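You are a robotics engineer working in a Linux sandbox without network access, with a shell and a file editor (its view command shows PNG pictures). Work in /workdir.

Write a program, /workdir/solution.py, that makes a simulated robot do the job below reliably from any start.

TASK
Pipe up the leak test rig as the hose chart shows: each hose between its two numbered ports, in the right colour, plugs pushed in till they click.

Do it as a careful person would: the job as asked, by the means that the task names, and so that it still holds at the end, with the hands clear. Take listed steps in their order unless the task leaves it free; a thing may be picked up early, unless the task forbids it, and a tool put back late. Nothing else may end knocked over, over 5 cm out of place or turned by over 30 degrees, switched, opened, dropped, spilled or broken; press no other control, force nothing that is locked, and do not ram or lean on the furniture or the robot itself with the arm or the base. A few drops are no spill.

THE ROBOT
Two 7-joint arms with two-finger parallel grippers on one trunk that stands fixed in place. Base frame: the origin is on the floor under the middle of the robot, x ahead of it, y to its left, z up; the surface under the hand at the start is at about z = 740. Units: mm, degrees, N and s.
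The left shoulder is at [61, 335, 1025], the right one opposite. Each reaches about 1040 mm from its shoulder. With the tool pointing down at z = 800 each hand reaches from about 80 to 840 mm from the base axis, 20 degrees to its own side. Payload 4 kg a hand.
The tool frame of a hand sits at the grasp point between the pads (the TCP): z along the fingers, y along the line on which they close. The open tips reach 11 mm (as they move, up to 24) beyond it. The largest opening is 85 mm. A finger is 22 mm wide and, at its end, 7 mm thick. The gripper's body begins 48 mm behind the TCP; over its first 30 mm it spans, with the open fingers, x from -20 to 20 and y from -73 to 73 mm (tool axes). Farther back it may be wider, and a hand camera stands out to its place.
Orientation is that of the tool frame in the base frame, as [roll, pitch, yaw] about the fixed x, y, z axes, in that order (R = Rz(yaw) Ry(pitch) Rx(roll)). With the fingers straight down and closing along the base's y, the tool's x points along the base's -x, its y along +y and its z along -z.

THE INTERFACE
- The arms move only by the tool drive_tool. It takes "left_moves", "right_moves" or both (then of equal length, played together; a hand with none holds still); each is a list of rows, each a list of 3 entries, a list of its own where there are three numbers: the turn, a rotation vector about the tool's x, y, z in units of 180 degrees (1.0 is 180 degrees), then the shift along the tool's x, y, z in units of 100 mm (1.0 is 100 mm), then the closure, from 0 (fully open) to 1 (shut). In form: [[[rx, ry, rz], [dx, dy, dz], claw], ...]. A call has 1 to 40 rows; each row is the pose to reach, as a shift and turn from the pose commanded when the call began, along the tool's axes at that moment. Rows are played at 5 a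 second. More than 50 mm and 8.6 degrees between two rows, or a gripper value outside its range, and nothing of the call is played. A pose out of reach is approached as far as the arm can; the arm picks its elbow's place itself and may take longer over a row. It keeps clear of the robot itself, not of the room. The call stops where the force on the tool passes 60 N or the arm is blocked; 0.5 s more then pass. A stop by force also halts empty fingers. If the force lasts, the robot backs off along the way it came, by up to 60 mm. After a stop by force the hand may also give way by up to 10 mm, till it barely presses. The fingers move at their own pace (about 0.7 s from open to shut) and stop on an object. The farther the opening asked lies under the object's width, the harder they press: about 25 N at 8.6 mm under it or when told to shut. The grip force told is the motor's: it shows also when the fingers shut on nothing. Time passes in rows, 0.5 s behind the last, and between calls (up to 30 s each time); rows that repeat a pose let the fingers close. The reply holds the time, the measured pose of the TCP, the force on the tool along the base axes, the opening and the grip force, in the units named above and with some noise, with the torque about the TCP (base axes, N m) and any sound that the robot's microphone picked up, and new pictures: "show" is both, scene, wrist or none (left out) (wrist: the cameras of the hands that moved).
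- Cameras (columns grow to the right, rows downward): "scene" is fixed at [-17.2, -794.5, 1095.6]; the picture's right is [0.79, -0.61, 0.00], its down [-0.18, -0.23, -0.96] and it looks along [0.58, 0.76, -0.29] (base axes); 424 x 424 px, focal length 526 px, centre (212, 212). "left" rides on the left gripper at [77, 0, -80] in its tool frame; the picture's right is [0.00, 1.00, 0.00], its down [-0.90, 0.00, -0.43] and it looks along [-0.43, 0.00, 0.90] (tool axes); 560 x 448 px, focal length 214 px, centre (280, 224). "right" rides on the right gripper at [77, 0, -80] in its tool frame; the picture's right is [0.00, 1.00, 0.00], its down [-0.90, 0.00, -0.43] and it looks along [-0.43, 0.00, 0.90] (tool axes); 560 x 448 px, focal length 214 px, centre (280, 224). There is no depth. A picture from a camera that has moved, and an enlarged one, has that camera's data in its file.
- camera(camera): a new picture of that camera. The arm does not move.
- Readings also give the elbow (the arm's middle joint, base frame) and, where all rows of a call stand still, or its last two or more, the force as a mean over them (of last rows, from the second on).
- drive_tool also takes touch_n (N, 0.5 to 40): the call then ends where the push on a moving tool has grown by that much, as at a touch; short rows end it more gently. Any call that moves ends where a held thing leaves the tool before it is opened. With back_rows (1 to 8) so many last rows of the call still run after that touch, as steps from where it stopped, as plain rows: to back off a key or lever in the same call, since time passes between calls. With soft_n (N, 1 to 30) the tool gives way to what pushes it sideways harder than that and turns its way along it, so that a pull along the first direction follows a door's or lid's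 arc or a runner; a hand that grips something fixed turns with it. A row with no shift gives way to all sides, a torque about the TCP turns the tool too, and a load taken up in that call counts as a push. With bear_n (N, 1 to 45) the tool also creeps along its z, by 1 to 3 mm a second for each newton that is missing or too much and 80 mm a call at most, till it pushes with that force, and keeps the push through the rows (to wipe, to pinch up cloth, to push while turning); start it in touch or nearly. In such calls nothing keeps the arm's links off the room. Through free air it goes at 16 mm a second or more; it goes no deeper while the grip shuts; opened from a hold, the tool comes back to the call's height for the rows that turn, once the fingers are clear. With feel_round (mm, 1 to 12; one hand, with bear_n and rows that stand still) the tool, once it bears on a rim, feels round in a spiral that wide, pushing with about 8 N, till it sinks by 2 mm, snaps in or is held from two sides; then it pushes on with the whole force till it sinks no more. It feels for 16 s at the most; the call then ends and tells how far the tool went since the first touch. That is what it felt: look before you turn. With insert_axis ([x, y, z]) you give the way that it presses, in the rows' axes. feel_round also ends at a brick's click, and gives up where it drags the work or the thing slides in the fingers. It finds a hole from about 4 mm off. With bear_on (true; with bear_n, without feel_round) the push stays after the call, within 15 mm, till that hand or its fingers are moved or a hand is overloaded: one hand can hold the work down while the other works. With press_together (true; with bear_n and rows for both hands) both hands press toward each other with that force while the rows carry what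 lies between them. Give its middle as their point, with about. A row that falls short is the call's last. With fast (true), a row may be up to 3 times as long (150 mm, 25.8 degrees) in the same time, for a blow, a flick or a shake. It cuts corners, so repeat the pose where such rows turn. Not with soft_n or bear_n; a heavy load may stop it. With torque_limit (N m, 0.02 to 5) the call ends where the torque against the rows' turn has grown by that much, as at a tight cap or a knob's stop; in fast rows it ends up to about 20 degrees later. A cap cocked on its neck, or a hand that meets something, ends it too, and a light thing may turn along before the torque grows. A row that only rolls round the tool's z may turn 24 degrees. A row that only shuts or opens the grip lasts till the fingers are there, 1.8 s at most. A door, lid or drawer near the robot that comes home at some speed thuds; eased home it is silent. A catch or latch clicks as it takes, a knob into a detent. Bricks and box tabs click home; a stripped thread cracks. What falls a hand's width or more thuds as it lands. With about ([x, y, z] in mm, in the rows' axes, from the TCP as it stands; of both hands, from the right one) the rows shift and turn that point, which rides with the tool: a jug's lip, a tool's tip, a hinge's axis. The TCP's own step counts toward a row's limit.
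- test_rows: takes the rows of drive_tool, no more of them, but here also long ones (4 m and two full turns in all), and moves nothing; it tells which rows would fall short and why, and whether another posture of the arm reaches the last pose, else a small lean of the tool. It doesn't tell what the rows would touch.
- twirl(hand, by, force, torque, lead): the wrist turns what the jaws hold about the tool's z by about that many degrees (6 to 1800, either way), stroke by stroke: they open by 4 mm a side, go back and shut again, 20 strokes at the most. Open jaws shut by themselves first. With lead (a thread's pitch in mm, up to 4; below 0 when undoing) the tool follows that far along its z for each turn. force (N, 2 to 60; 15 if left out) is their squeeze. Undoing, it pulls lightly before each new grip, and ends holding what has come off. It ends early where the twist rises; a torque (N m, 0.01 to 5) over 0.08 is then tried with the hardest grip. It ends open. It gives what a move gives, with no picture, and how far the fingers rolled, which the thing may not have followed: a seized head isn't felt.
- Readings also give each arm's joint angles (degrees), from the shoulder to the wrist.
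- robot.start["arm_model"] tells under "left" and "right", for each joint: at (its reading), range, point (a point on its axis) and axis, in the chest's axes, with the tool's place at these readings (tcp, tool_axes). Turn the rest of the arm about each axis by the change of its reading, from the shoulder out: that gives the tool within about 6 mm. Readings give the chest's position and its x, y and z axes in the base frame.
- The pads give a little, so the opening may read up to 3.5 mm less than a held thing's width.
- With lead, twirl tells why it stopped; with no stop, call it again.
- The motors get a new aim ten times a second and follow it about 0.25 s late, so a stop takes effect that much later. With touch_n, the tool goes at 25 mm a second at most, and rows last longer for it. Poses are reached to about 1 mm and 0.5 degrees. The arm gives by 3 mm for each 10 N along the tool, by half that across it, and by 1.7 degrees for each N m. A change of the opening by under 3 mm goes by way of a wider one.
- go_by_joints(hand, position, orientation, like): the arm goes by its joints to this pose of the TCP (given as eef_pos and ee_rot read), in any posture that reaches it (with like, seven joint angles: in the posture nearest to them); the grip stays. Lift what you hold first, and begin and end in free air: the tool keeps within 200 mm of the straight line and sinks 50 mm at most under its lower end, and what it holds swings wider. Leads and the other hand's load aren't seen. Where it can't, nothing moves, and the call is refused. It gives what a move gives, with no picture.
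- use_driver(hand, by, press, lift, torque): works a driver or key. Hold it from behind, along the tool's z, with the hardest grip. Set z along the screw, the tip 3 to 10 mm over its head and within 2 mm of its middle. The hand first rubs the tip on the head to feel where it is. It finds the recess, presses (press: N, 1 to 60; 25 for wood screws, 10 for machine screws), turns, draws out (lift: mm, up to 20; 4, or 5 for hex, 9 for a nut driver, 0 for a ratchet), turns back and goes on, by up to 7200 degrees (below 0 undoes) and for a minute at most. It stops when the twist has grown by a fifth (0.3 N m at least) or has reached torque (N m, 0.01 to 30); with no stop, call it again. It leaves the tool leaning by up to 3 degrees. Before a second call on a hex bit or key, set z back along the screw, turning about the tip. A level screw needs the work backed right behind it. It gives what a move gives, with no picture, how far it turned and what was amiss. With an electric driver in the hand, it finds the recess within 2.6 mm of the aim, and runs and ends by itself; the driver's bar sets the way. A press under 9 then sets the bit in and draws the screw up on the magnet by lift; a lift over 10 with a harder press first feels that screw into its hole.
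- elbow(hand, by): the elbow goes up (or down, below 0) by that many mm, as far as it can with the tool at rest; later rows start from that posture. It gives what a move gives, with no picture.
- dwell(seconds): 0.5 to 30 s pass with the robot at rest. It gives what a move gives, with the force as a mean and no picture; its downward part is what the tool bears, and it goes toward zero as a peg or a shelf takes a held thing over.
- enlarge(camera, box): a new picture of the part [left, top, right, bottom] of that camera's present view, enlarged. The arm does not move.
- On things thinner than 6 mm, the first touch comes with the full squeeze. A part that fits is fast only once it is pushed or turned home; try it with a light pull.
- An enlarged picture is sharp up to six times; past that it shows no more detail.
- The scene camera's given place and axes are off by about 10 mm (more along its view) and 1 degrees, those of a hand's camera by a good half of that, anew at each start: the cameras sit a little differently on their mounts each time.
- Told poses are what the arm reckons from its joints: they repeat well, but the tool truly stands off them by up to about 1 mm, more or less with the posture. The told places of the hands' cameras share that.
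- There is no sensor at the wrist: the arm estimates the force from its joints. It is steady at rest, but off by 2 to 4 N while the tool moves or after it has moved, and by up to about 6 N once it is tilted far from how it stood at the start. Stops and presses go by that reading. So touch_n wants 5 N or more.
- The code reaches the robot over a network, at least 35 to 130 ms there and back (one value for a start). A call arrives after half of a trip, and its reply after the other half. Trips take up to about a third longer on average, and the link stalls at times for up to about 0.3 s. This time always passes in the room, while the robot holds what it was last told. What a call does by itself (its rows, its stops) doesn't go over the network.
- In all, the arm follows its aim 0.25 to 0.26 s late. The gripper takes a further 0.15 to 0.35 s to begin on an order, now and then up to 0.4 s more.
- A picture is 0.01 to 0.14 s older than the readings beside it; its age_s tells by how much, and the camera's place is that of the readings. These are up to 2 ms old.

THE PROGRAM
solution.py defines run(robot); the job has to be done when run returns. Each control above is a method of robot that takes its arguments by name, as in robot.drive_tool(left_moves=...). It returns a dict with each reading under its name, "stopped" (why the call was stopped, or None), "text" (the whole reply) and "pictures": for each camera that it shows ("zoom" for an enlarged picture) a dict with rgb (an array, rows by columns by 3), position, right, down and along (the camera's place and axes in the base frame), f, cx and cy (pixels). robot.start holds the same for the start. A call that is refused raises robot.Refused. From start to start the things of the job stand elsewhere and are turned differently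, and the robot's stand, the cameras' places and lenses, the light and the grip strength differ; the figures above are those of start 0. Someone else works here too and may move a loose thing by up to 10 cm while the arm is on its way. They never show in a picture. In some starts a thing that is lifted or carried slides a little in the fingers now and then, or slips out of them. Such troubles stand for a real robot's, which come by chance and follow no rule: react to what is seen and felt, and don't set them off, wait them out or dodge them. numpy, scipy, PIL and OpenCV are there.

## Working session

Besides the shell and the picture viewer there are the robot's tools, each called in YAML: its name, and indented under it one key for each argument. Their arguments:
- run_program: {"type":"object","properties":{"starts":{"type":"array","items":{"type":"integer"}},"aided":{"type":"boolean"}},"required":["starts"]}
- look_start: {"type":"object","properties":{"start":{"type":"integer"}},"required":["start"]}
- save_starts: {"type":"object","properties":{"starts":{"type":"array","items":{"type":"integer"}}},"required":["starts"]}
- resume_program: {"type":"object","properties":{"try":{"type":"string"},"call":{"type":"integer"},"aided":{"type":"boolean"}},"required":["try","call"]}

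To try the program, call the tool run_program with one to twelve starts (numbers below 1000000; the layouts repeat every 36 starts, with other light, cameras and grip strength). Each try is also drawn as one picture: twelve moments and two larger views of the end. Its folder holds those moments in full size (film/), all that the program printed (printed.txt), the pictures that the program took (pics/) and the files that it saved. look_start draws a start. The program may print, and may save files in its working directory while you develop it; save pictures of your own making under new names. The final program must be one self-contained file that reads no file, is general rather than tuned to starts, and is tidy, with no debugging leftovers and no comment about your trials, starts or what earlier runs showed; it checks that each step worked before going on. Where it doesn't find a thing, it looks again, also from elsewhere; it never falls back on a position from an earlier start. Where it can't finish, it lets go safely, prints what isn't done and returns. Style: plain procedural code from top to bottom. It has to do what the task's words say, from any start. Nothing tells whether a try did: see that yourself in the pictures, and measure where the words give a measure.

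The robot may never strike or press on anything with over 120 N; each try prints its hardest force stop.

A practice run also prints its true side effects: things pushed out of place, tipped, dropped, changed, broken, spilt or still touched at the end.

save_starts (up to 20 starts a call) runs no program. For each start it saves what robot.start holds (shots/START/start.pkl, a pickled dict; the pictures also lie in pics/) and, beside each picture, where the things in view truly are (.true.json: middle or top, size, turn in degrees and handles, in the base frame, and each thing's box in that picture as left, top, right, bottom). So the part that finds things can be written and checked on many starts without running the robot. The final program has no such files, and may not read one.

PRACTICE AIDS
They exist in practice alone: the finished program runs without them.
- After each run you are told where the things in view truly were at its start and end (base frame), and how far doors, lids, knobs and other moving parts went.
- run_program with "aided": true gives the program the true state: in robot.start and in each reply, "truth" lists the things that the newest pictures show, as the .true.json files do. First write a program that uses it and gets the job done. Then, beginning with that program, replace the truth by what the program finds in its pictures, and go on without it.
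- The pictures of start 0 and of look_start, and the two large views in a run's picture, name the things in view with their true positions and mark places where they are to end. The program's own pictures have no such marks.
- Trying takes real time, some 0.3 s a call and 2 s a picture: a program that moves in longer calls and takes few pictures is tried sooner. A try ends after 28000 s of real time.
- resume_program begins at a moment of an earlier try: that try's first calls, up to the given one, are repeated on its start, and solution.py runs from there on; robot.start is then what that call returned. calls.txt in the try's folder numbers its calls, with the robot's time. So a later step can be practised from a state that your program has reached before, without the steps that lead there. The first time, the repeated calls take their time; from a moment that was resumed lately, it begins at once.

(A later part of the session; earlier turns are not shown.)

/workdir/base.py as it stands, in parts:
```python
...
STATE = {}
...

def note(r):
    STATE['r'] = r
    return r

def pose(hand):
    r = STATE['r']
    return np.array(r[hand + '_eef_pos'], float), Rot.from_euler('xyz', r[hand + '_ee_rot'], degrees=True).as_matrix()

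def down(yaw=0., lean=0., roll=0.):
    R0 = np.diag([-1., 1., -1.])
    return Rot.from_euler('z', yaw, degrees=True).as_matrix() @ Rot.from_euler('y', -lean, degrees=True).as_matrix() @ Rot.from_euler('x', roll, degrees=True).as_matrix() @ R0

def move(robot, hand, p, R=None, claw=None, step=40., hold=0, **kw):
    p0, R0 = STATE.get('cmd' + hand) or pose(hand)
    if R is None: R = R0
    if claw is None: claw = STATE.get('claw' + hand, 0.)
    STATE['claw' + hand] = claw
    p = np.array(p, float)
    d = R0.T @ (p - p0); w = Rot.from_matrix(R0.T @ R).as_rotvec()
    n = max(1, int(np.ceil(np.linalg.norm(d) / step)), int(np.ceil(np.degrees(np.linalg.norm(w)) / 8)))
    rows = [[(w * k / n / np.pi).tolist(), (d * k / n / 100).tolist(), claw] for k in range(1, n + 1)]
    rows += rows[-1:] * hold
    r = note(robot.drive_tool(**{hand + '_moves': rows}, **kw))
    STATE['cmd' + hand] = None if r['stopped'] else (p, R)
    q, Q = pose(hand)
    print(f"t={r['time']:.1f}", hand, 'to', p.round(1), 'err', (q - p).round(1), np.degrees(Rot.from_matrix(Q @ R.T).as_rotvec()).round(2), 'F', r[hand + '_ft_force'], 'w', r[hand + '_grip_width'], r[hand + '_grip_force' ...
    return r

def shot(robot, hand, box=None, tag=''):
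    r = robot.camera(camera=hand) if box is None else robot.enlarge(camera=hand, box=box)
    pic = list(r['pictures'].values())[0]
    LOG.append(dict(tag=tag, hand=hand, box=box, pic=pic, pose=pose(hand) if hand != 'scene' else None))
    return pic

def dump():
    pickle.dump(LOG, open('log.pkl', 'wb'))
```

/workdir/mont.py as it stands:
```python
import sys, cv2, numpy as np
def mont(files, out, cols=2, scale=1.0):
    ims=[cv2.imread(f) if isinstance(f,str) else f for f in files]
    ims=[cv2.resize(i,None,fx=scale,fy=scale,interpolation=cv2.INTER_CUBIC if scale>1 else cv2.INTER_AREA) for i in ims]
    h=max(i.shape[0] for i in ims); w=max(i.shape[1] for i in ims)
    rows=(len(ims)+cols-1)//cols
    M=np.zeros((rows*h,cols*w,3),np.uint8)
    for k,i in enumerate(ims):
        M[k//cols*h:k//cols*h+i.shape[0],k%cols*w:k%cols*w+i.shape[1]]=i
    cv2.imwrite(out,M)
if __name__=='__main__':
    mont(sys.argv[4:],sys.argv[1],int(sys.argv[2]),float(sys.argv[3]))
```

View /workdir/v/a.png

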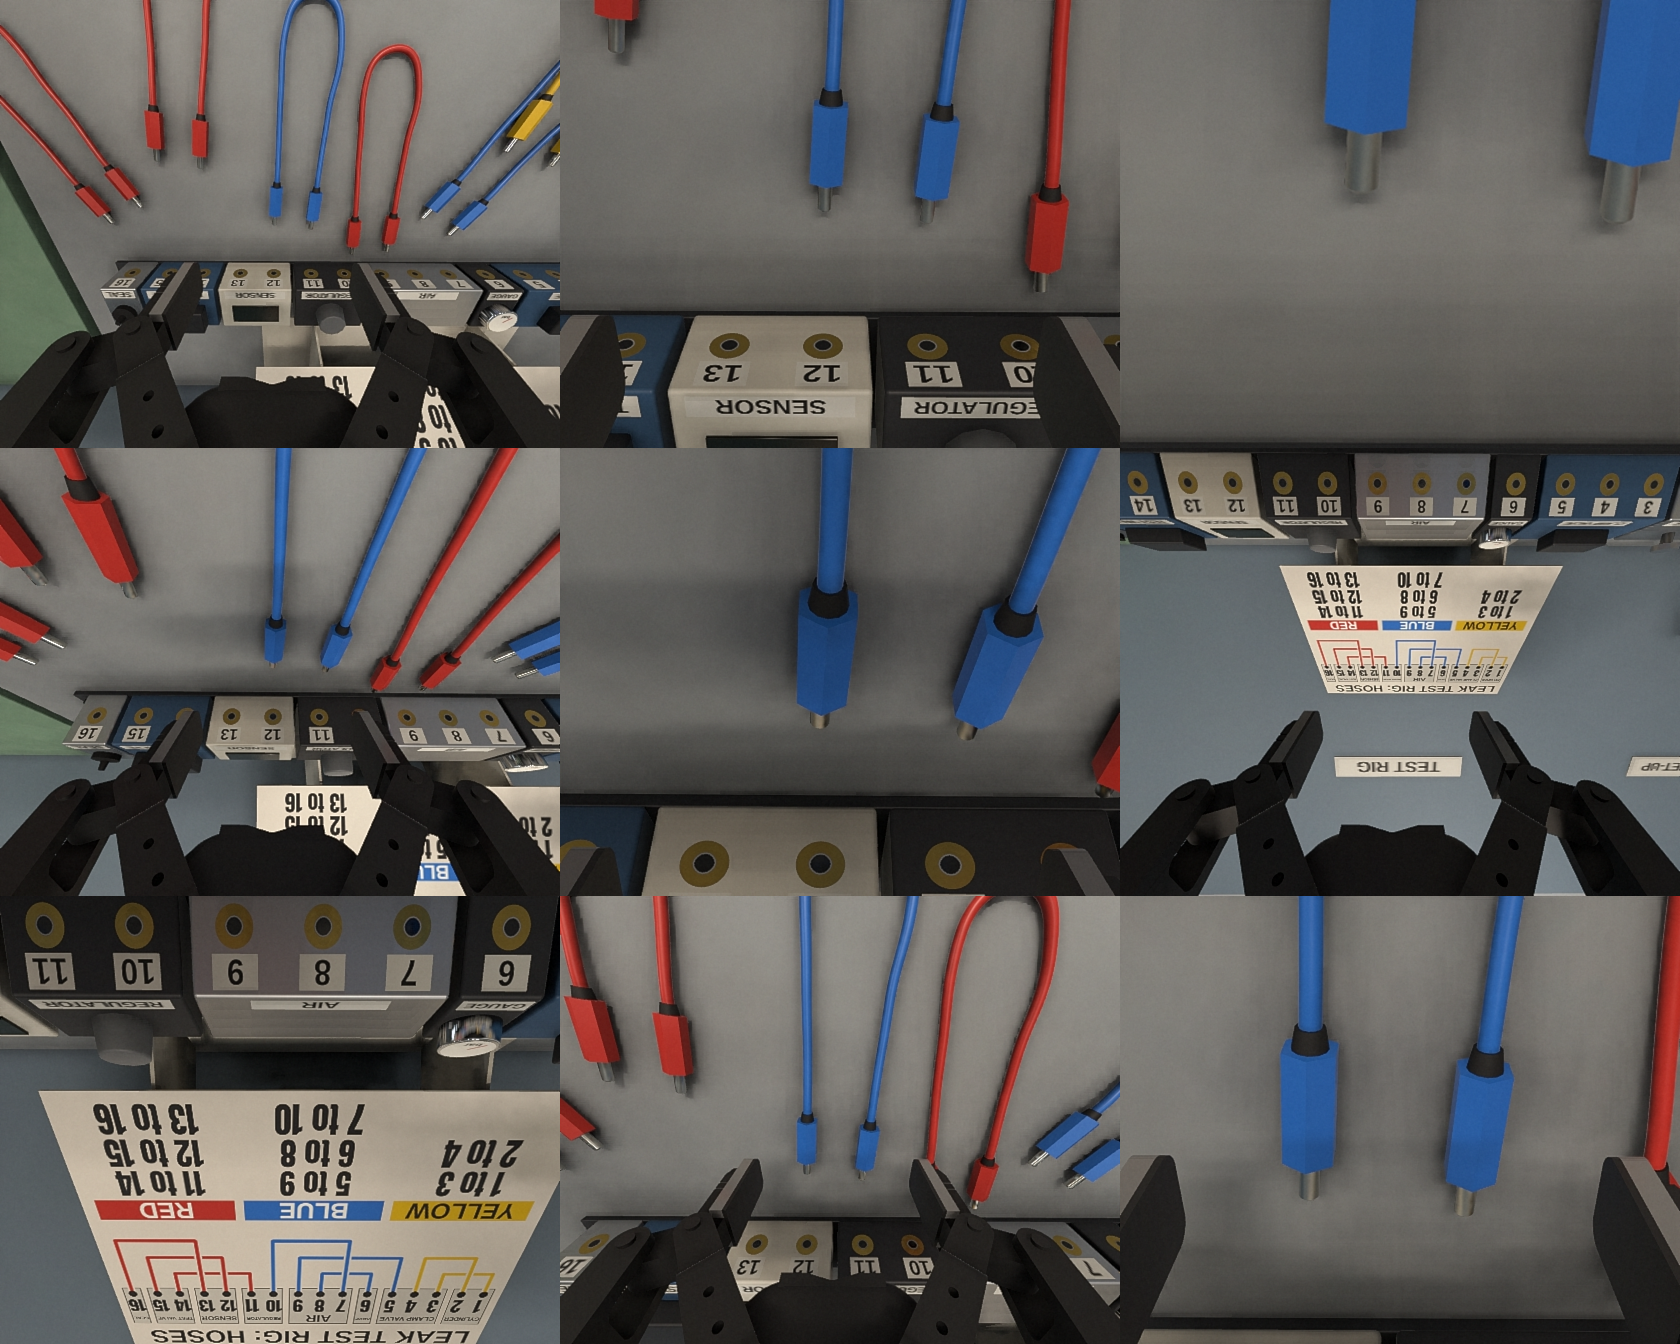

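```bash
cd /workdir; cat > vis0.py <<'E'
import cv2
def rings(rgb):
    im = cv2.GaussianBlur(rgb.astype(np.float32), (0, 0), 0.7)
    r, g, b = im[..., 0], im[..., 1], im[..., 2]
    y = (np.minimum(r, g * 1.25) - b) / (r + g + b + 30)
    m = ((y > 0.11) & (g > 0.6 * r) & (g < 1.05 * r)).astype(np.uint8)
    n, lab, st, c = cv2.connectedComponentsWithStats(m)
    out = []
    for i in range(1, n):
        x0, y0, w, h, a = st[i]
        if a < 15 or w > 70 or h > 70 or w > 2.6 * h or h > 2 * w: continue
        u, v = x0 + w / 2, y0 + h / 2
        mid = im[int(v) - 1:int(v) + 1, int(u) - 1:int(u) + 1, 0].mean()
        if mid < 0.9 * np.median(r[lab == i]): out.append((u, v, w))
    return np.array(out).reshape(-1, 3)
def back(pic, uv, z):
    d = pic['along'] + np.outer((uv[:, 0] - pic['cx']) / pic['f'], pic['right']) + np.outer((uv[:, 1] - pic['cy']) / pic['f'], pic['down'])
    return pic['position'] + d * ((z - pic['position'][2]) / d[:, 2])[:, None]
E
cat > e2.py <<'E'
def run(robot):
    note(robot.start)
    move(robot, 'left', [380, 430, 1030], down(0, 0))
    for hand, s in (('right', -1), ('left', 1)):
        move(robot, hand, [470, s * 100 + 30, 930], down(0, 40), hold=1)
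        pic = shot(robot, hand, tag='cal')
        P = back(pic, rings(pic['rgb']), 765.)
        print(P.round())
        P = P[abs(P[:, 0] - np.median(P[:, 0])) < 20]
        x, y = np.median(P[:, 0]), np.median(P[:, 1]) + s * 150
        for dx, dy, z, yaw, lean, roll in ((-110, 0, 850, 0, 55, 0), (-110, -70, 860, 30, 40, 0), (-110, 70, 860, -30, 40, 0), (-130, 0, 830, 0, 15, 0), (-110, 60, 860, 0, 35, -20), (-110, -60, 860, 0, 35, 20), (-70, 0, 820, 0, 30, 0), (-70, -60, 820, 0, 30, 0), (-130, 30, 790, 0, 15, 0)):
            move(robot, hand, [x + dx, y + dy, z], down(yaw, lean, roll), hold=1)
            shot(robot, hand, tag='cal')
        shot(robot, hand, [140, 100, 420, 324], tag='calz')
        move(robot, hand, [x - 130, y, 900], down(0, 15))
        move(robot, hand, [380, s * 430, 1030], down(0, 0))
    dump()
E
cat base.py vis0.py e2.py > solution.py
```

```text
(no output)
```

run_program:
  starts: [0,4,9]

```text
start 0: the program ran to its end; ended at 51 s after 47 calls; force stops 0; side effects: none; picture: runs/005_start0/film.png
truly, at the start (base frame, mm): yellow hose middle [440.0, 382.0, 744.0]; yellow hose plug middle [546.0, 341.0, 748.0], turned -123.0 degrees; yellow hose plug middle [521.0, 302.0, 748.0], turned -123.0 degrees; yellow hose middle [321.0, 102.0, 746.0]; yellow hose plug middle [436.0, 103.0, 749.0], turned -100.0 degrees; yellow hose plug middle [422.0, 50.0, 749.0], turned -105.0 degrees; blue hose middle [411.0, 194.0, 744.0]; blue hose plug middle [520.0, 225.0, 748.0], turned -86.0 degrees; blue hose plug middle [524.0, 179.0, 748.0], turned -86.0 degrees; blue hose middle [418.0, 66.0, 744.0]; blue hose plug middle [525.0, 30.0, 748.0], turned -121.0 degrees; blue hose plug middle [503.0, -10.0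, 748.0], turned -120.0 degrees; blue hose middle [400.0, -171.0, 744.0]; blue hose plug middle [514.0, -157.0, 748.0], turned -94.0 degrees; blue hose plug middle [509.0, -202.0, 748.0], turned -94.0 degrees; red hose middle [437.0, -87.0, 744.0]
truly, at the end (base frame, mm): yellow hose middle [440.0, 382.0, 744.0]; yellow hose plug middle [546.0, 341.0, 748.0], turned -123.0 degrees; yellow hose plug middle [521.0, 302.0, 748.0], turned -123.0 degrees; yellow hose middle [321.0, 102.0, 746.0]; yellow hose plug middle [436.0, 103.0, 749.0], turned -100.0 degrees; yellow hose plug middle [422.0, 50.0, 749.0], turned -105.0 degrees; blue hose middle [411.0, 194.0, 744.0]; blue hose plug middle [520.0, 225.0, 748.0], turned -86.0 degrees; blue hose plug middle [524.0, 179.0, 748.0], turned -86.0 degrees; blue hose middle [418.0, 66.0, 744.0]; blue hose plug middle [525.0, 30.0, 748.0], turned -121.0 degrees; blue hose plug middle [503.0, -10.0, 748.0], turned -120.0 degrees; blue hose middle [400.0, -171.0, 744.0]; blue hose plug middle [514.0, -157.0, 748.0], turned -94.0 degrees; blue hose plug middle [509.0, -202.0, 748.0], turned -94.0 degrees; red hose middle [437.0, -87.0, 744.0]
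[40.9 88.   7.3] [  3.3  -12.29 -29.36] F [1.1, 0.4, -0.6] w 85.2 0.1 None
t=15.3 right to [ 492.1 -140.2  860. ] err [59.7 70.4 16. ] [  3.22 -11.91 -29.31] F [0.7, 0.1, -0.8] w 85.2 0.2 None
t=17.3 right to [ 492.1 -260.2  860. ] err [ 1.2 86.1  3.4] [  3.19 -12.22 -29.23] F [1.5, 1.6, -1.6] w 85.2 0.0 None
t=18.7 right to [ 532.1 -200.2  820. ] err [33.6 59.7 18.4] [  3.08 -12.02 -29.26] F [1.7, 1.1, 0.4] w 85.2 0.0 None
t=19.9 right to [ 532.1 -260.2  820. ] err [ 4.9 66.4 12.5] [  3.19 -12.16 -29.24] F [1.9, 1.2, -1.6] w 85.2 0.0 None
t=21.3 right to [ 472.1 -170.2  790. ] err [62.8 84.8 10.8] [  3.29 -12.29 -29.46] F [2.1, 0.6, -1.3] w 85.2 0.1 None
t=22.7 right to [ 472.1 -200.2  900. ] err [25.4 87.9  6. ] [  3.28 -12.38 -29.25] F [0.7, 1.8, -0.7] w 85.2 0.1 None
t=24.6 right to [ 380. -430. 1030.] err [-98.7 162.8 -39.3] [  3.65 -12.48 -29.23] F [0.7, 1.0, -1.8] w 85.2 0.0 None
t=28.0 left to [470. 130. 930.] err [-0.2 -1.  -0.3] [-0.08 -0.2   0.04] F [-3.3, -0.7, 0.2] w 85.2 0.1 None
[[ 606. -164.  765.]
 [ 606. -120.  765.]
 [ 608. -255.  765.]
 [ 608. -213.  765.]
 [ 609.  -73.  765.]
 [ 610.  -30.  765.]
 [ 610.   14.  765.]
 [ 609.   63.  765.]
 [ 609.  113.  765.]
 [ 610.  156.  765.]
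 [ 610.  200.  765.]
 [ 610.  249.  765.]
 [ 610.  292.  765.]]
t=29.8 left to [498.9 164.3 850. ] err [ 0.3 -0.8 -0.4] [-0.  0.  0.] F [-2.9, -1.9, -0.9] w 85.2 0.0 None
t=31.7 left to [498.9  94.3 860. ] err [ 0.2 -0.7  0.5] [ 0.1  -0.17 -0.  ] F [-3.6, -1.3, 0.6] w 85.2 0.1 None
t=34.1 left to [498.9 234.3 860. ] err [0.3 0.  0. ] [ 0.08 -0.16 -0.07] F [-3.2, -2.9, 0.7] w 85.2 0.0 None
t=37.3 left to [478.9 164.3 830. ] err [ 0.7 -0.9 -0.1] [ 0.19 -0.1   0.05] F [-3.3, 0.0, -1.9] w 85.2 0.0 None
t=40.1 left to [498.9 224.3 860. ] err [ 0.4 -0.4  0.1] [-0.08  0.1   0.04] F [-2.5, -1.9, -0.7] w 85.2 0.0 None
t=42.2 left to [498.9 104.3 860. ] err [ 0.6 -1.3  0.1] [-0.33 -0.1  -0.03] F [-4.7, -0.1, -1.4] w 85.2 0.0 None
t=43.6 left to [538.9 164.3 820. ] err [ 0.1 -0.9  0.1] [ 0.  -0.   0.1] F [-3.8, -0.7, -0.6] w 85.2 0.1 None
t=44.8 left to [538.9 104.3 820. ] err [ 0.  -0.9 -0.2] [0.09 0.   0.15] F [-3.5, -1.4, -0.5] w 85.2 0.0 None
t=46.2 left to [478.9 194.3 790. ] err [ 1.  -0.7  0.4] [-0.1   0.   -0.13] F [-1.6, -0.9, 0.0] w 85.2 0.1 None
t=47.6 left to [478.9 164.3 900. ] err [-0.4 -0.2  0. ] [-0.1   0.   -0.13] F [-0.8, -1.2, -1.8] w 85.2 0.0 None
t=50.5 left to [ 380.  430. 1030.] err [1.  0.1 0. ] [ 0.  -0.3  0.2] F [-0.9, 0.2, -0.3] w 85.2 0.1 None

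start 4: the program ran to its end; ended at 53 s after 47 calls; force stops 0; side effects: none; picture: runs/005_start4/film.png
truly, at the start (base frame, mm): yellow hose middle [516.0, 349.0, 747.0]; yellow hose plug middle [568.0, 453.0, 748.0], turned -39.0 degrees; yellow hose plug middle [614.0, 408.0, 748.0], turned -46.0 degrees; yellow hose middle [482.0, 262.0, 744.0]; yellow hose plug middle [593.0, 290.0, 748.0], turned -87.0 degrees; yellow hose plug middle [595.0, 244.0, 748.0], turned -87.0 degrees; blue hose middle [502.0, 289.0, 748.0]; blue hose plug middle [600.0, 339.0, 748.0], turned 123.0 degrees; blue hose plug middle [606.0, 311.0, 751.0], turned 94.0 degrees; blue hose middle [511.0, 163.0, 744.0]; blue hose plug middle [625.0, 157.0, 748.0], turned -105.0 degrees; blue hose plug middle [613.0, 112.0, 748.0], turned -105.0 degrees; blue hose middle [473.0, -80.0, 744.0]; blue hose plug middle [569.0, -19.0, 748.0], turned -69.0 degrees; blue hose plug middle [585.0, -61.0, 748.0], turned -69.0 degrees; red hose middle [512.0, 44.0, 744.0]
truly, at the end (base frame, mm): yellow hose middle [516.0, 349.0, 747.0]; yellow hose plug middle [568.0, 453.0, 748.0], turned -39.0 degrees; yellow hose plug middle [614.0, 408.0, 748.0], turned -46.0 degrees; yellow hose middle [482.0, 262.0, 744.0]; yellow hose plug middle [593.0, 290.0, 748.0], turned -87.0 degrees; yellow hose plug middle [595.0, 244.0, 748.0], turned -87.0 degrees; blue hose middle [502.0, 289.0, 748.0]; blue hose plug middle [600.0, 339.0, 748.0], turned 123.0 degrees; blue hose plug middle [606.0, 311.0, 751.0], turned 94.0 degrees; blue hose middle [511.0, 163.0, 744.0]; blue hose plug middle [625.0, 157.0, 748.0], turned -105.0 degrees; blue hose plug middle [613.0,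 112.0, 748.0], turned -105.0 degrees; blue hose middle [473.0, -80.0, 744.0]; blue hose plug middle [569.0, -19.0, 748.0], turned -69.0 degrees; blue hose plug middle [585.0, -61.0, 748.0], turned -69.0 degrees; red hose middle [512.0, 44.0, 744.0]
7 830. ] err [-0.1  0.   0.1] [-0.19 -0.1   0.05] F [0.3, 0.0, 1.5] w 85.2 0.1 None
t=14.2 right to [599.7  -9.7 860. ] err [1.2 0.1 0. ] [-0.25 -0.   -0.07] F [-0.5, -0.2, 1.5] w 85.2 0.1 None
t=17.0 right to [ 599.7 -129.7  860. ] err [ 0.9 -0.7  0.6] [ 0.16 -0.   -0.19] F [0.6, 0.8, 1.7] w 85.2 0.0 None
t=18.9 right to [639.7 -69.7 820. ] err [ 1.   0.2 -0.1] [-0.   0.1  0. ] F [0.4, 0.0, 0.9] w 85.2 0.1 None
t=20.1 right to [ 639.7 -129.7  820. ] err [ 0.5 -0.5  0.7] [ 0.17  0.1  -0.  ] F [-0.2, 0.9, 1.5] w 85.2 0.0 None
t=21.5 right to [579.7 -39.7 790. ] err [-0.2 -0.8 -0.1] [-0.19  0.   -0.15] F [0.9, 0.1, 0.7] w 85.2 0.0 None
t=22.9 right to [579.7 -69.7 900. ] err [ 0.5 -0.8  0.7] [-0.  -0.1 -0.2] F [0.3, 1.4, 0.9] w 85.2 0.1 None
t=26.4 right to [ 380. -430. 1030.] err [0.4 0.2 0.3] [-0.1 -0.   0.1] F [0.7, -0.1, 0.5] w 85.2 0.0 None
t=30.3 left to [470. 130. 930.] err [-0.4 -0.1 -0.3] [0.08 0.   0.16] F [1.4, -0.9, -1.5] w 85.2 0.0 None
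[[ 544.  271.  765.]
 [ 699. -248.  765.]
 [ 699. -199.  765.]
 [ 699. -156.  765.]
 [ 701. -108.  765.]
 [ 698.  -16.  765.]
 [ 700.   27.  765.]
 [ 701.  213.  765.]
 [ 701.  -65.  765.]
 [ 702.   77.  765.]
 [ 702.  163.  765.]
 [ 701.  261.  765.]
 [ 703.  305.  765.]
 [ 703.  350.  765.]
 [ 703.  398.  765.]
 [ 704.  443.  765.]]
t=32.5 left to [591.2 226.6 850. ] err [0.  1.  0.4] [0.11 0.   0.16] F [-0.6, -3.1, 0.3] w 85.2 0.1 None
t=35.2 left to [591.2 156.6 860. ] err [-0.3  0.2  0.1] [0.07 0.04 0.06] F [-0.3, -2.4, -1.1] w 85.2 0.0 None
t=38.9 left to [591.2 296.6 860. ] err [0.  0.6 0.7] [ 0.25 -0.03 -0.01] F [0.6, -3.2, -1.2] w 85.2 0.0 None
t=40.8 left to [571.2 226.6 830. ] err [-0.4  0.  -0.4] [ 0.  -0.2  0.1] F [0.3, 0.1, -0.2] w 85.2 0.1 None
t=42.7 left to [591.2 286.6 860. ] err [-0.3 -0.1  0.7] [ 0.16 -0.   -0.09] F [0.5, -1.5, -1.3] w 85.2 0.0 None
t=45.1 left to [591.2 166.6 860. ] err [-0.4 -0.4  0. ] [ 0.  -0.2  0.1] F [1.1, -3.6, 0.8] w 85.2 0.1 None
t=46.7 left to [631.2 226.6 820. ] err [-0.1  0.1  0. ] [-0.09  0.   -0.15] F [-0.3, -2.4, -1.1] w 85.2 0.1 None
t=47.9 left to [631.2 166.6 820. ] err [-0.7 -0.1  0. ] [ 0.   0.1 -0.1] F [-1.7, -0.2, -0.2] w 85.2 0.0 None
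t=49.3 left to [571.2 256.6 790. ] err [-0.1  0.   0.3] [ 0.   0.1 -0.1] F [1.6, -2.4, 0.5] w 85.2 0.0 None
t=50.5 left to [571.2 226.6 900. ] err [-0.3  0.3 -0.5] [-0.   0.1 -0. ] F [0.4, -0.2, -1.8] w 85.2 0.1 None
t=52.6 left to [ 380.  430. 1030.] err [-0.2 -0.3  0.4] [-0.2 -0.4 -0.1] F [1.9, -2.4, 0.9] w 85.2 0.1 None

start 9: the program ran to its end; ended at 55 s after 47 calls; force stops 0; side effects: none; picture: runs/005_start9/film.png
truly, at the start (base frame, mm): yellow hose middle [549.0, 366.0, 746.0]; yellow hose plug middle [644.0, 427.0, 748.0], turned -69.0 degrees; yellow hose plug middle [660.0, 390.0, 748.0], turned -67.0 degrees; yellow hose middle [581.0, 212.0, 744.0]; yellow hose plug middle [691.0, 240.0, 748.0], turned -88.0 degrees; yellow hose plug middle [693.0, 194.0, 748.0], turned -88.0 degrees; blue hose middle [478.0, 314.0, 745.0]; blue hose plug middle [595.0, 325.0, 749.0], turned -98.0 degrees; blue hose plug middle [578.0, 252.0, 748.0], turned -109.0 degrees; blue hose middle [521.0, 138.0, 744.0]; blue hose plug middle [634.0, 133.0, 748.0], turned -104.0 degrees; blue hose plug middle [623.0, 89.0, 748.0], turned -104.0 degrees; blue hose middle [462.0, -89.0, 744.0]; blue hose plug middle [568.0, -48.0, 748.0], turned -81.0 degrees; blue hose plug middle [576.0, -93.0, 748.0], turned -81.0 degrees; red hose middle [539.0, -8.0, 744.0]
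truly, at the end (base frame, mm): yellow hose middle [549.0, 366.0, 746.0]; yellow hose plug middle [644.0, 427.0, 748.0], turned -69.0 degrees; yellow hose plug middle [660.0, 390.0, 748.0], turned -67.0 degrees; yellow hose middle [581.0, 212.0, 744.0]; yellow hose plug middle [691.0, 240.0, 748.0], turned -88.0 degrees; yellow hose plug middle [693.0, 194.0, 748.0], turned -88.0 degrees; blue hose middle [478.0, 314.0, 745.0]; blue hose plug middle [595.0, 325.0, 749.0], turned -98.0 degrees; blue hose plug middle [578.0, 252.0, 748.0], turned -109.0 degrees; blue hose middle [521.0, 138.0, 744.0]; blue hose plug middle [634.0, 133.0, 748.0], turned -104.0 degrees; blue hose plug middle [623.0, 89.0, 748.0], turned -104.0 degrees; blue hose middle [462.0, -89.0, 744.0]; blue hose plug middle [568.0, -48.0, 748.0], turned -81.0 degrees; blue hose plug middle [576.0, -93.0, 748.0], turned -81.0 degrees; red hose middle [539.0, -8.0, 744.0]
9, 0.1] w 85.0 0.1 None
t=14.6 right to [638.5 -17.8 860. ] err [0.1 0.7 0.1] [-0.33 -0.   -0.23] F [-2.6, 0.0, 0.1] w 85.0 0.2 None
t=17.5 right to [ 638.5 -137.8  860. ] err [0.2 0.  0.7] [ 0.   0.1 -0.1] F [-1.3, 2.3, 1.6] w 85.0 0.0 None
t=19.8 right to [678.5 -77.8 820. ] err [-0.2  0.7  0.2] [ 0.17 -0.   -0.1 ] F [-1.7, 1.0, 0.7] w 85.0 0.1 None
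t=21.2 right to [ 678.5 -137.8  820. ] err [-0.2 -0.5  0.3] [ 0.26 -0.1  -0.15] F [-0.9, 0.9, -0.4] w 85.0 0.0 None
t=22.9 right to [618.5 -47.8 790. ] err [-0.3 -0.1 -0.6] [-0.19  0.1  -0.05] F [0.2, 2.0, 1.0] w 85.0 0.2 None
t=25.2 right to [618.5 -77.8 900. ] err [ 0.2  0.  -0.7] [ 0.  -0.1 -0. ] F [-2.5, 0.9, 1.0] w 85.0 0.0 None
t=28.9 right to [ 380. -430. 1030.] err [ 0.5  0.4 -0.3] [-0.1  0.  -0.1] F [0.6, 2.0, -1.0] w 85.0 0.1 None
t=31.7 left to [470. 130. 930.] err [-0.1 -0.1 -0.3] [-0.23  0.1  -0.19] F [0.7, 2.3, 2.9] w 85.0 0.0 None
[[ 581.  344.  765.]
 [ 762. -311.  765.]
 [ 761. -260.  765.]
 [ 759. -212.  765.]
 [ 761. -163.  765.]
 [ 760. -118.  765.]
 [ 757.  -67.  765.]
 [ 757.  -22.  765.]
 [ 759.   26.  765.]
 [ 759.   71.  765.]
 [ 759.  115.  765.]
 [ 756.  164.  765.]
 [ 757.  350.  765.]
 [ 760.  214.  765.]
 [ 760.  258.  765.]
 [ 760.  302.  765.]
 [ 759.  394.  765.]
 [1049.  -92.  765.]]
t=33.8 left to [649.1 198.5 850. ] err [-0.3 -0.2  0.3] [0.06 0.1  0.08] F [1.3, 1.0, 2.4] w 85.0 0.1 None
t=35.8 left to [649.1 128.5 860. ] err [ 0.1 -0.5 -0.5] [ 0.08  0.16 -0.07] F [1.7, 1.6, 1.8] w 85.0 0.1 None
t=38.6 left to [649.1 268.5 860. ] err [ 0.5 -0.3  0.5] [-0.13  0.08  0.17] F [-1.0, -1.7, 0.9] w 85.0 0.0 None
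t=41.2 left to [629.1 198.5 830. ] err [ 0.2 -1.1 -0.1] [-0.1  -0.    0.17] F [0.3, -0.6, 1.9] w 85.0 0.2 None
t=42.9 left to [649.1 258.5 860. ] err [0.1 0.1 0.4] [ 0.08 -0.   -0.04] F [-1.0, -1.6, 0.3] w 85.0 0.1 None
t=45.5 left to [649.1 138.5 860. ] err [-0.  -0.4  0.3] [-0.16  0.   -0.21] F [1.9, -0.1, 2.0] w 85.0 0.1 None
t=47.2 left to [689.1 198.5 820. ] err [-0.1 -0.4  0.2] [ 0.09 -0.    0.05] F [-0.1, -0.7, -0.6] w 85.0 0.0 None
t=48.5 left to [689.1 138.5 820. ] err [-0.1 -0.2 -0.4] [ 0.09 -0.    0.05] F [2.7, -1.1, 1.2] w 85.0 0.0 None
t=50.1 left to [629.1 228.5 790. ] err [ 0.2  0.1 -0.1] [-0.29 -0.1   0.02] F [0.6, -1.3, 2.6] w 85.0 0.0 None
t=51.7 left to [629.1 198.5 900. ] err [ 0.2 -0.5  1. ] [ 0.1  -0.1  -0.07] F [-0.7, 0.3, 0.6] w 85.0 0.0 None
t=54.6 left to [ 380.  430. 1030.] err [-0.4  0.1  0.7] [-0.1 -0.3 -0. ] F [-1.1, -0.9, 0.1] w 85.0 0.1 None
```

```bash
cd /workdir; ls runs
```

```text
003_start0
004_start0
005_start0
005_start4
005_start9
```

```bash
cd /workdir; python3 - <<'E'
import pickle,cv2,numpy as np
from mont import mont
ims=[]
for s in (4,9):
    L=pickle.load(open(f'runs/005_start{s}/log.pkl','rb'))
    for k in (0,4,10): ims.append(L[k+(11 if s==9 else 0)]['pic']['rgb'][...,::-1])
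mont(ims,'v/a.png',3)
E
```

```text
(no output)
```

View /workdir/v/a.png

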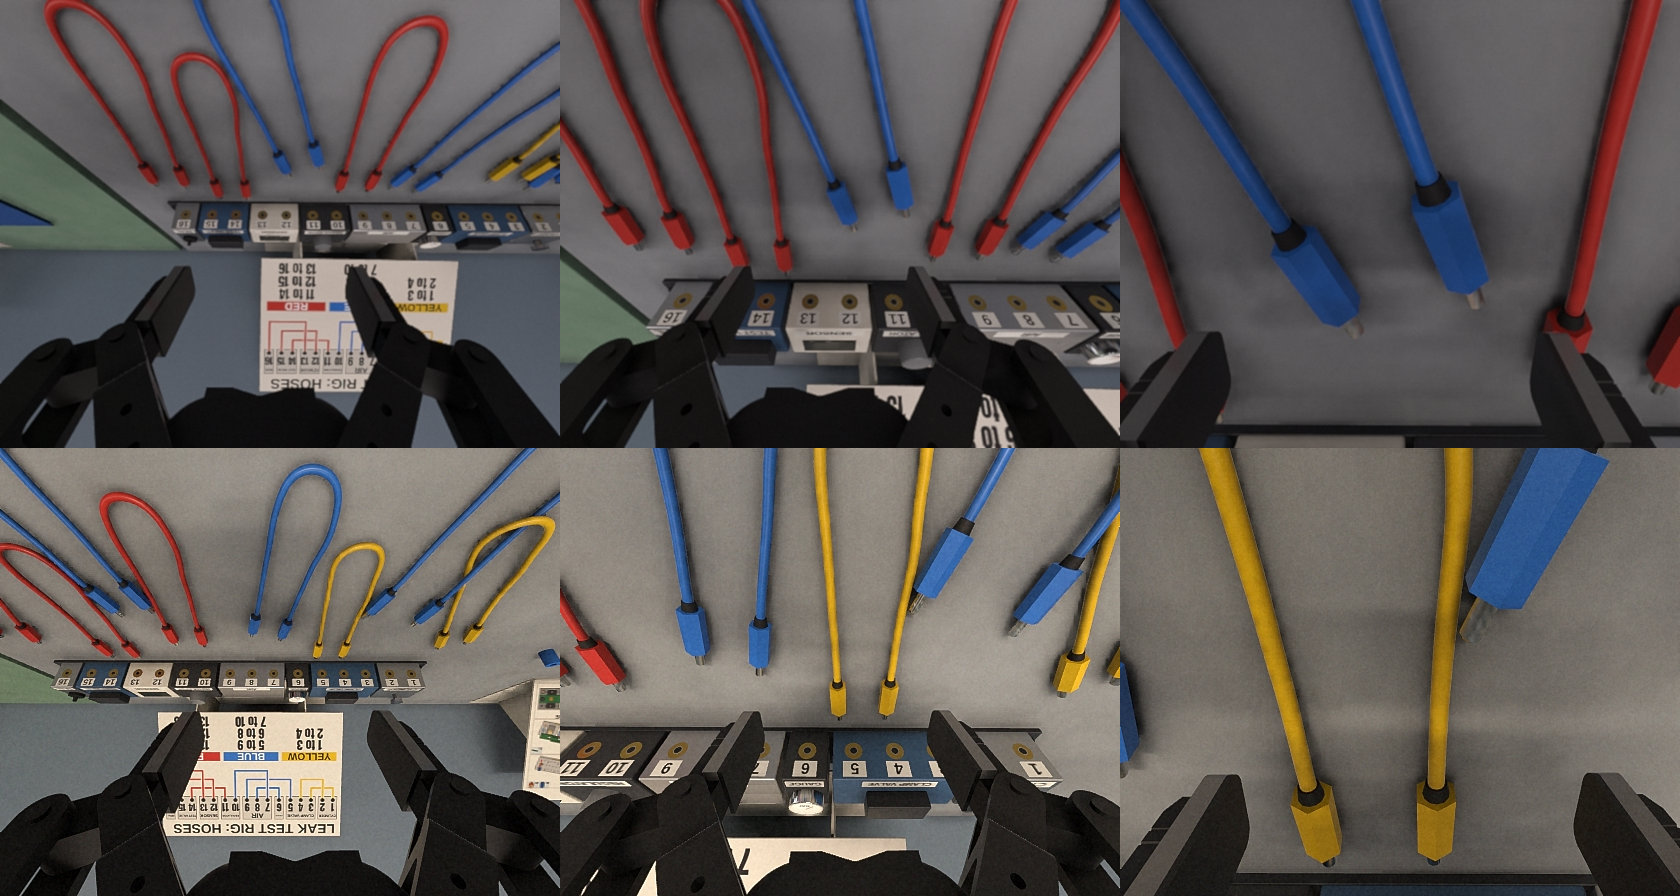

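```bash
cd /workdir; cat > cal0.py <<'E'
import pickle, cv2, numpy as np, sys
from scipy.optimize import least_squares
from scipy.spatial.transform import Rotation as Rot
from vis0 import rings, back
def cam(pic, c):
    R = np.array([pic['right'], pic['down'], pic['along']]).T
    u,_,vt=np.linalg.svd(R); R=u@vt
    return pic['position'] + R @ c[:3], R @ Rot.from_rotvec(c[3:6]/100).as_matrix()
def project(pic, c, P):
    o, R = cam(pic, c)
    q = (P - o) @ R
    n = q[..., :2] / q[..., 2:]
    r2=(n**2).sum(-1,keepdims=True)
    n = n * (1 + c[6]/100 + c[7]/100 * r2+ c[10]/100*r2*r2)+c[8:10]/100
    return n * pic['f'] + [pic['cx'], pic['cy']]
def patch(pic, c, P, half=16, res=0.25):
    g = np.arange(-half, half + res/2, res)
    Q = P + g[None, :, None] * np.array([0, -1, 0]) + g[:, None, None] * np.array([0, 0, -1])
    uv = (project(pic, c, Q) - .5).astype('f4')
    ok = (uv.min() > 0) and uv[...,0].max() < 559 and uv[...,1].max() < 447
    return cv2.remap(pic['rgb'], uv[..., 0], uv[..., 1], cv2.INTER_CUBIC), ok, g
def centre(pic, c, P):
    im, ok, g = patch(pic, c, P)
    if not ok: return None
    im = im.astype('f4')
    # point symmetry about the centre
    best=None
    yy,xx=np.mgrid[-40:41,-40:41]; rr=np.hypot(yy,xx)*.25; mask=(rr<9.8)
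    n=len(g)//2
    def score(dy,dx):
        a=cv2.getRectSubPix(im,(81,81),(n+dx,n+dy))
        b=a[::-1,::-1]
        a=a[mask];b=b[mask]; m=a.mean(0)
        return 1-((a-m)*(b-m)).sum()/(((a-m)**2).sum()+mask.sum()*30)
    # coarse: dark hole in a brass ring
    y=(im[...,0]-im[...,2])/(im.sum(-1)+30)
    T=((rr>4.2)&(rr<8.3)).astype('f4')
    m=cv2.matchTemplate(y,T,cv2.TM_CCOEFF_NORMED); _,mx,_,loc=cv2.minMaxLoc(m)
    if mx<0.5: return None
    from scipy.optimize import minimize
    x0=np.array([loc[1]+40-n,loc[0]+40-n],float)
    r=minimize(lambda d:score(*d),x0,method='Nelder-Mead',options=dict(initial_simplex=[x0,x0+[1.5,0],x0+[0,1.5]],xatol=.03,fatol=1e-4))
    if r.fun>0.25: return None
    return project(pic,c,P+np.array([0,-r.x[1],-r.x[0]])*.25), r.fun
OFF=np.array([0,44,93,137,181,230,279,323,367,416,460,509,553,602,646,695.])
if __name__=='__main__':
  for s in (0,4,9):
    L=pickle.load(open(f'runs/005_start{s}/log.pkl','rb'))
    Ll=[l for l in L if l['hand']=='left']
    P=back(Ll[0]['pic'],rings(Ll[0]['pic']['rgb']),765.); P=P[abs(P[:,0]-np.median(P[:,0]))<20]
    y1={0:292,4:443,9:394}[s]
    for hand in ('left','right'):
        pics=[l['pic'] for l in L if l['hand']==hand]
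        c=np.zeros(11); ports=np.stack([np.full(16,np.median(P[:,0])),y1-OFF,np.full(16,765.)],1)
        if hand=='right': ports=portsL.copy()
        for it in range(4):
            obs=[]
            for i,p in enumerate(pics):
                for k in range(16):
                    r=centre(p,c,ports[k])
                    if r: obs.append((i,k,*r[0],r[1]))
            obs=np.array(obs); I=obs[:,0].astype(int);K=obs[:,1].astype(int)
            p0=ports.copy()
            def res(x):
                c=x[:11]; ports=x[11:].reshape(16,3); out=np.zeros((len(obs),2))
                for i,p in enumerate(pics):
                    m=I==i
                    if m.any(): out[m]=(project(p,c,ports[K[m]])-obs[m,2:4])*214/p['f']
                return np.r_[out.ravel()/.3,c/[6,6,6,1,1,1,3,3,1,1,3],(ports-p0).ravel()/20]
            r=least_squares(res,np.r_[c,ports.ravel()],loss='soft_l1')
            c=r.x[:11]; ports=r.x[11:].reshape(16,3)
        e=r.fun[:2*len(obs)].reshape(-1,2)*.3
        sd=np.sqrt(np.diag(np.linalg.inv(r.jac.T@r.jac)))
        print(s,hand,len(obs),'rms',e.std().round(3),'c',c.round(2),'sd',sd[:11].round(2))
        print(' per view',[(int((I==i).sum()),e[I==i].mean(0).round(2).tolist()) for i in range(len(pics)) if (I==i).any()])
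        print(' x',ports[:,0].round(1)); print(' dy',(-np.diff(ports[:,1])).round(1),ports[7,1].round(1)); print(' z',ports[:,2].round(1))
        if hand=='left': portsL=ports.copy()
        pickle.dump((c,ports),open(f'cal_{s}_{hand}.pkl','wb'))
E
python3 -c "
import numpy as np; np.set_printoptions(linewidth=200,suppress=True)
import runpy; runpy.run_path('cal0.py',run_name='__main__')"
```

```text
Traceback (most recent call last):
  File "<string>", line 3, in <module>
    import runpy; runpy.run_path('cal0.py',run_name='__main__')
                  ~~~~~~~~~~~~~~^^^^^^^^^^^^^^^^^^^^^^^^^^^^^^^
  File "cal0.py", line 50, in <module>
    P=back(Ll[0]['pic'],rings(Ll[0]['pic']['rgb']),765.); P=P[abs(P[:,0]-np.median(P[:,0]))<20]
                        ~~~~~^^^^^^^^^^^^^^^^^^^^^
  File "/workdir/vis0.py", line 3, in rings
    im = cv2.GaussianBlur(rgb.astype(np.float32), (0, 0), 0.7)
                                     ^^
NameError: name 'np' is not defined
```

```bash
cd /workdir; sed -i '1i import numpy as np' vis0.py; time python3 -c "
import numpy as np; np.set_printoptions(linewidth=200,suppress=True)
import runpy; runpy.run_path('cal0.py',run_name='__main__')"
```

```text
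0 left 78 rms 0.218 c [-3.16 -0.03 -6.19  0.45  0.05 -0.16 -0.2   0.49 -0.05  0.48 -0.21] sd [0.55 0.46 0.7  0.23 0.18 0.09 0.27 0.51 0.19 0.28 0.29]
 per view [(9, [-0.07, -0.19]), (9, [0.48, -0.17]), (8, [0.25, -0.12]), (7, [0.08, 0.04]), (6, [0.06, -0.15]), (9, [-0.22, 0.43]), (9, [-0.14, 0.02]), (8, [-0.07, 0.22]), (9, [-0.17, 0.01]), (4, [0.1, 0.03])]
 x [591.7 591.6 591.5 591.3 591.4 591.4 591.4 591.4 590.9 608.9 608.9 603.6 608.9 608.9 608.9 608.9]
 dy [41.9 46.9 42.  42.  46.9 46.9 41.9 41.3 56.6 44.  51.9 41.1 49.  44.  49. ] -26.1
 z [772.1 772.1 772.2 772.2 772.1 772.  772.  771.9 772.2 765.  765.  763.5 765.  765.  765.  765. ]
0 right 94 rms 0.148 c [ 1.91  0.95 -6.47 -0.19  0.06 -0.37 -0.44 -0.19 -0.16 -0.01  0.04] sd [0.41 0.38 0.49 0.25 0.16 0.08 0.28 0.38 0.21 0.28 0.26]
 per view [(16, [-0.11, -0.02]), (11, [0.07, -0.05]), (11, [0.11, 0.14]), (5, [0.21, -0.07]), (7, [-0.04, -0.43]), (7, [0.08, 0.11]), (11, [-0.06, 0.02]), (9, [-0.16, 0.05]), (8, [-0.0, -0.02]), (5, [0.06, 0.06]), (4, [0.02, 0.02])]
 x [593.2 593.1 592.9 592.6 592.5 595.7 594.4 594.1 594.2 594.2 594.2 594.1 594.1 594.  593.9 593.6]
 dy [42.2 47.  42.1 42.  44.9 48.3 42.2 42.1 47.1 42.2 47.1 42.2 47.4 42.3 47.3] -27.0
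 z [772.3 772.2 772.2 772.3 772.3 769.8 770.4 770.5 770.4 770.4 770.3 770.2 770.2 770.3 770.3 770.3]
4 left 91 rms 0.123 c [ 3.93 -1.53  3.86 -0.58 -0.26 -0.35 -0.07 -0.14 -0.18 -0.02 -0.03] sd [0.41 0.3  0.47 0.17 0.13 0.07 0.21 0.44 0.16 0.2  0.28]
 per view [(13, [-0.0, -0.05]), (11, [-0.06, -0.04]), (10, [0.06, 0.06]), (9, [0.07, -0.07]), (7, [-0.17, -0.08]), (9, [0.02, 0.17]), (10, [-0.03, 0.26]), (10, [-0.02, -0.01]), (9, [0.15, -0.18]), (3, [-0.16, -0.03])]
 x [691.2 691.3 691.4 691.5 691.6 691.7 691.7 691.8 691.8 691.9 692.5 703.8 704.3 704.7 705.1 705.3]
 dy [42.1 47.  42.  42.  47.  47.1 42.1 42.1 47.2 42.8 52.7 43.9 49.3 44.2 49.4] 123.4
 z [770.3 770.4 770.4 770.4 770.5 770.5 770.6 770.6 770.7 770.7 770.6 765.1 764.8 764.6 764.6 764.6]
4 right 80 rms 0.108 c [ 4.82  0.02 -3.59  0.31  0.19 -0.51 -0.14 -0.04 -0.08  0.01  0.01] sd [0.45 0.32 0.59 0.18 0.15 0.08 0.24 0.47 0.18 0.2  0.3 ]
 per view [(8, [-0.05, -0.04]), (10, [-0.04, 0.04]), (7, [0.06, 0.02]), (8, [0.09, 0.16]), (8, [-0.02, 0.04]), (9, [0.05, 0.13]), (9, [-0.03, -0.25]), (9, [-0.06, -0.13]), (8, [0.07, 0.04]), (4, [-0.07, -0.06])]
 x [691.2 692.  692.1 691.5 691.6 691.7 693.4 693.1 693.4 693.5 693.5 693.9 694.  693.8 694.  694. ]
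 dy [42.4 46.9 41.7 42.  47.  46.4 42.4 42.  47.1 42.  47.  42.  47.  42.  46.9] 123.8
 z [770.3 771.  771.2 770.4 770.5 770.5 770.5 770.5 770.5 770.6 770.7 770.6 770.6 770.9 771.  771.1]
9 left 85 rms 0.502 c [-1.55  5.39  5.06  0.08  0.47  0.46 -0.45  0.6  -0.22  0.96 -0.37] sd [0.5  0.43 0.56 0.29 0.19 0.11 0.25 0.71 0.2  0.31 0.51]
 per view [(11, [-0.02, -0.14]), (10, [0.96, -0.29]), (9, [0.26, -0.1]), (9, [0.08, 0.75]), (6, [-0.1, -0.01]), (9, [-0.34, 1.48]), (10, [-0.14, -0.25]), (9, [-0.05, 0.24]), (8, [-0.34, -0.14]), (4, [0.12, 0.04])]
 x [742.6 742.8 743.1 743.2 743.1 743.3 743.4 743.5 743.3 743.1 759.1 759.5 759.5 759.3 759.1 759.1]
 dy [41.3 46.5 41.8 42.  47.2 47.2 42.4 42.2 47.3 51.1 48.  44.  49.2 44.7 49. ] 74.6
 z [773.8 773.4 773.2 773.1 773.  772.8 772.6 772.4 772.3 772.4 765.  764.5 764.3 764.  765.  765. ]
9 right 88 rms 0.147 c [ 2.7   4.08 -3.43 -0.27  0.23 -0.69 -0.27 -0.15  0.01  0.2   0.01] sd [0.48 0.33 0.72 0.19 0.15 0.08 0.29 0.52 0.17 0.21 0.35]
 per view [(7, [-0.26, -0.07]), (11, [-0.15, -0.11]), (9, [0.16, 0.2]), (10, [0.09, -0.15]), (8, [-0.0, 0.09]), (10, [0.04, -0.05]), (11, [0.06, 0.18]), (9, [-0.1, -0.05]), (9, [-0.03, 0.09]), (4, [0.17, -0.25])]
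 x [742.6 742.2 742.7 743.2 743.  742.3 742.2 742.5 742.6 742.5 742.5 742.7 742.6 742.4 742.4 742.3]
 dy [41.4 46.8 41.5 42.7 48.3 47.2 41.9 42.  47.1 42.  47.  42.  46.9 41.9 46.9] 73.3
 z [773.8 771.9 771.6 773.1 770.7 771.5 771.6 771.4 771.4 771.4 771.4 771.2 771.1 771.3 771.3 771.3]
real	0m38.269s
user	0m47.013s
sys	0m0.068s
```

```bash
cd /workdir; python3 - <<'E'
import re
s=open('base.py').read()
s=s.replace("""    STATE['cmd' + hand] = None if r['stopped'] else (p, R)
    q, Q = pose(hand)
    print(""","""    q, Q = pose(hand)
    STATE['cmd' + hand] = None if r['stopped'] or np.linalg.norm(q - p) > 8 else (p, R)
    extra = [l for l in r['text'].split('\\n') if not l.startswith(('left', 'right', 'chest', 'time'))]
    say(""").replace("r['stopped'])\n    return r","r['stopped'], extra)\n    return r")
s=s.replace("def note(r)","""def say(*a):
    with open('say.txt', 'a') as f: print(*a, file=f)

def note(r)""")
open('base.py','w').write(s)
E
cat > e3.py <<'E'
def run(robot):
    note(robot.start)
    h = 'right'
    move(robot, 'left', [380, 430, 1030], down(0, 0))
    for c in (0.5, 0.6, 0.7, 0.8, 1.0):
        move(robot, h, [560, -260, 820], down(0, 0), claw=c, hold=3)
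    move(robot, h, [560, -260, 775], hold=2)
    move(robot, h, [560, -260, 755], touch_n=8, step=2)
    say(robot.dwell(seconds=0.5)['text'])
    move(robot, h, [560, -260, 790], claw=0.7)
    for plug, port in (((514, -157), 15.5), ((509, -202), -115.5)):
        yaw = -4
        a = np.array([np.cos(np.radians(yaw)), np.sin(np.radians(yaw)), 0])
        g = np.array([*plug, 748.]) - 6 * a
        R = down(yaw, 15)
        tcp = g - R[:, 2] * 20
        move(robot, h, tcp + [0, 0, 40], R, claw=0.7, hold=1)
        shot(robot, h, [210, 210, 350, 322], 'above')
        move(robot, h, tcp, touch_n=10, hold=1)
        shot(robot, h, [210, 230, 350, 342], 'at')
        move(robot, h, tcp, claw=1., hold=4)
        shot(robot, h, [210, 230, 350, 342], 'shut')
        move(robot, h, tcp + [0, 0, 35], hold=1)
        shot(robot, h, [210, 230, 350, 342], 'lift')
        R = down(0, 15)
        tip = np.array([593., port, 771.])
        tcp = tip - [33, 0, 0] - R[:, 2] * 20
        move(robot, h, tcp + [-15, 0, 12], R, step=20)
        move(robot, h, tcp + [-8, 0, 0], R, hold=1)
        shot(robot, h, None, 'pre'); shot(robot, h, [210, 230, 350, 342], 'pre')
        for k in range(-2, 22, 2):
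            r = move(robot, h, tcp + [k, 0, 0], R, hold=2)
            if r['right_ft_force'][0] < -30: break
        shot(robot, h, [210, 230, 350, 342], 'in')
        p, _ = pose(h)
        move(robot, h, p, claw=0.7, hold=3)
        move(robot, h, p + [-5, 0, 50])
        shot(robot, h, None, 'out')
        move(robot, h, [480, -100, 950], down(0, -10))
        shot(robot, h, None, 'over')
        break
    dump()
E
cat base.py e3.py > solution.py
```

```text
(no output)
```

run_program:
  starts: [0]

```text
start 0: the program ran to its end; ended at 47 s after 40 calls; force stops 0; side effects: none; picture: runs/006_start0/film.png
truly, at the start (base frame, mm): yellow hose middle [440.0, 382.0, 744.0]; yellow hose plug middle [546.0, 341.0, 748.0], turned -123.0 degrees; yellow hose plug middle [521.0, 302.0, 748.0], turned -123.0 degrees; yellow hose middle [321.0, 102.0, 746.0]; yellow hose plug middle [436.0, 103.0, 749.0], turned -100.0 degrees; yellow hose plug middle [422.0, 50.0, 749.0], turned -105.0 degrees; blue hose middle [411.0, 194.0, 744.0]; blue hose plug middle [520.0, 225.0, 748.0], turned -86.0 degrees; blue hose plug middle [524.0, 179.0, 748.0], turned -86.0 degrees; blue hose middle [418.0, 66.0, 744.0]; blue hose plug middle [525.0, 30.0, 748.0], turned -121.0 degrees; blue hose plug middle [503.0, -10.0, 748.0], turned -120.0 degrees; blue hose middle [400.0, -171.0, 744.0]; blue hose plug middle [514.0, -157.0, 748.0], turned -94.0 degrees; blue hose plug middle [509.0, -202.0, 748.0], turned -94.0 degrees; red hose middle [437.0, -87.0, 744.0]
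truly, at the end (base frame, mm): yellow hose middle [440.0, 382.0, 744.0]; yellow hose plug middle [546.0, 341.0, 748.0], turned -123.0 degrees; yellow hose plug middle [521.0, 302.0, 748.0], turned -123.0 degrees; yellow hose middle [321.0, 102.0, 746.0]; yellow hose plug middle [436.0, 103.0, 749.0], turned -100.0 degrees; yellow hose plug middle [422.0, 50.0, 749.0], turned -105.0 degrees; blue hose middle [411.0, 194.0, 744.0]; blue hose plug middle [520.0, 225.0, 748.0], turned -86.0 degrees; blue hose plug middle [524.0, 179.0, 748.0], turned -86.0 degrees; blue hose middle [418.0, 66.0, 744.0]; blue hose plug middle [525.0, 30.0, 748.0], turned -121.0 degrees; blue hose plug middle [503.0, -10.0, 748.0], turned -120.0 degrees; blue hose middle [448.0, -24.0, 751.0]; blue hose plug middle [580.0, 16.0, 770.0], turned -90.0 degrees; blue hose plug middle [498.0, -151.0, 748.0], turned -142.0 degrees; red hose middle [461.0, -34.0, 744.0]
```

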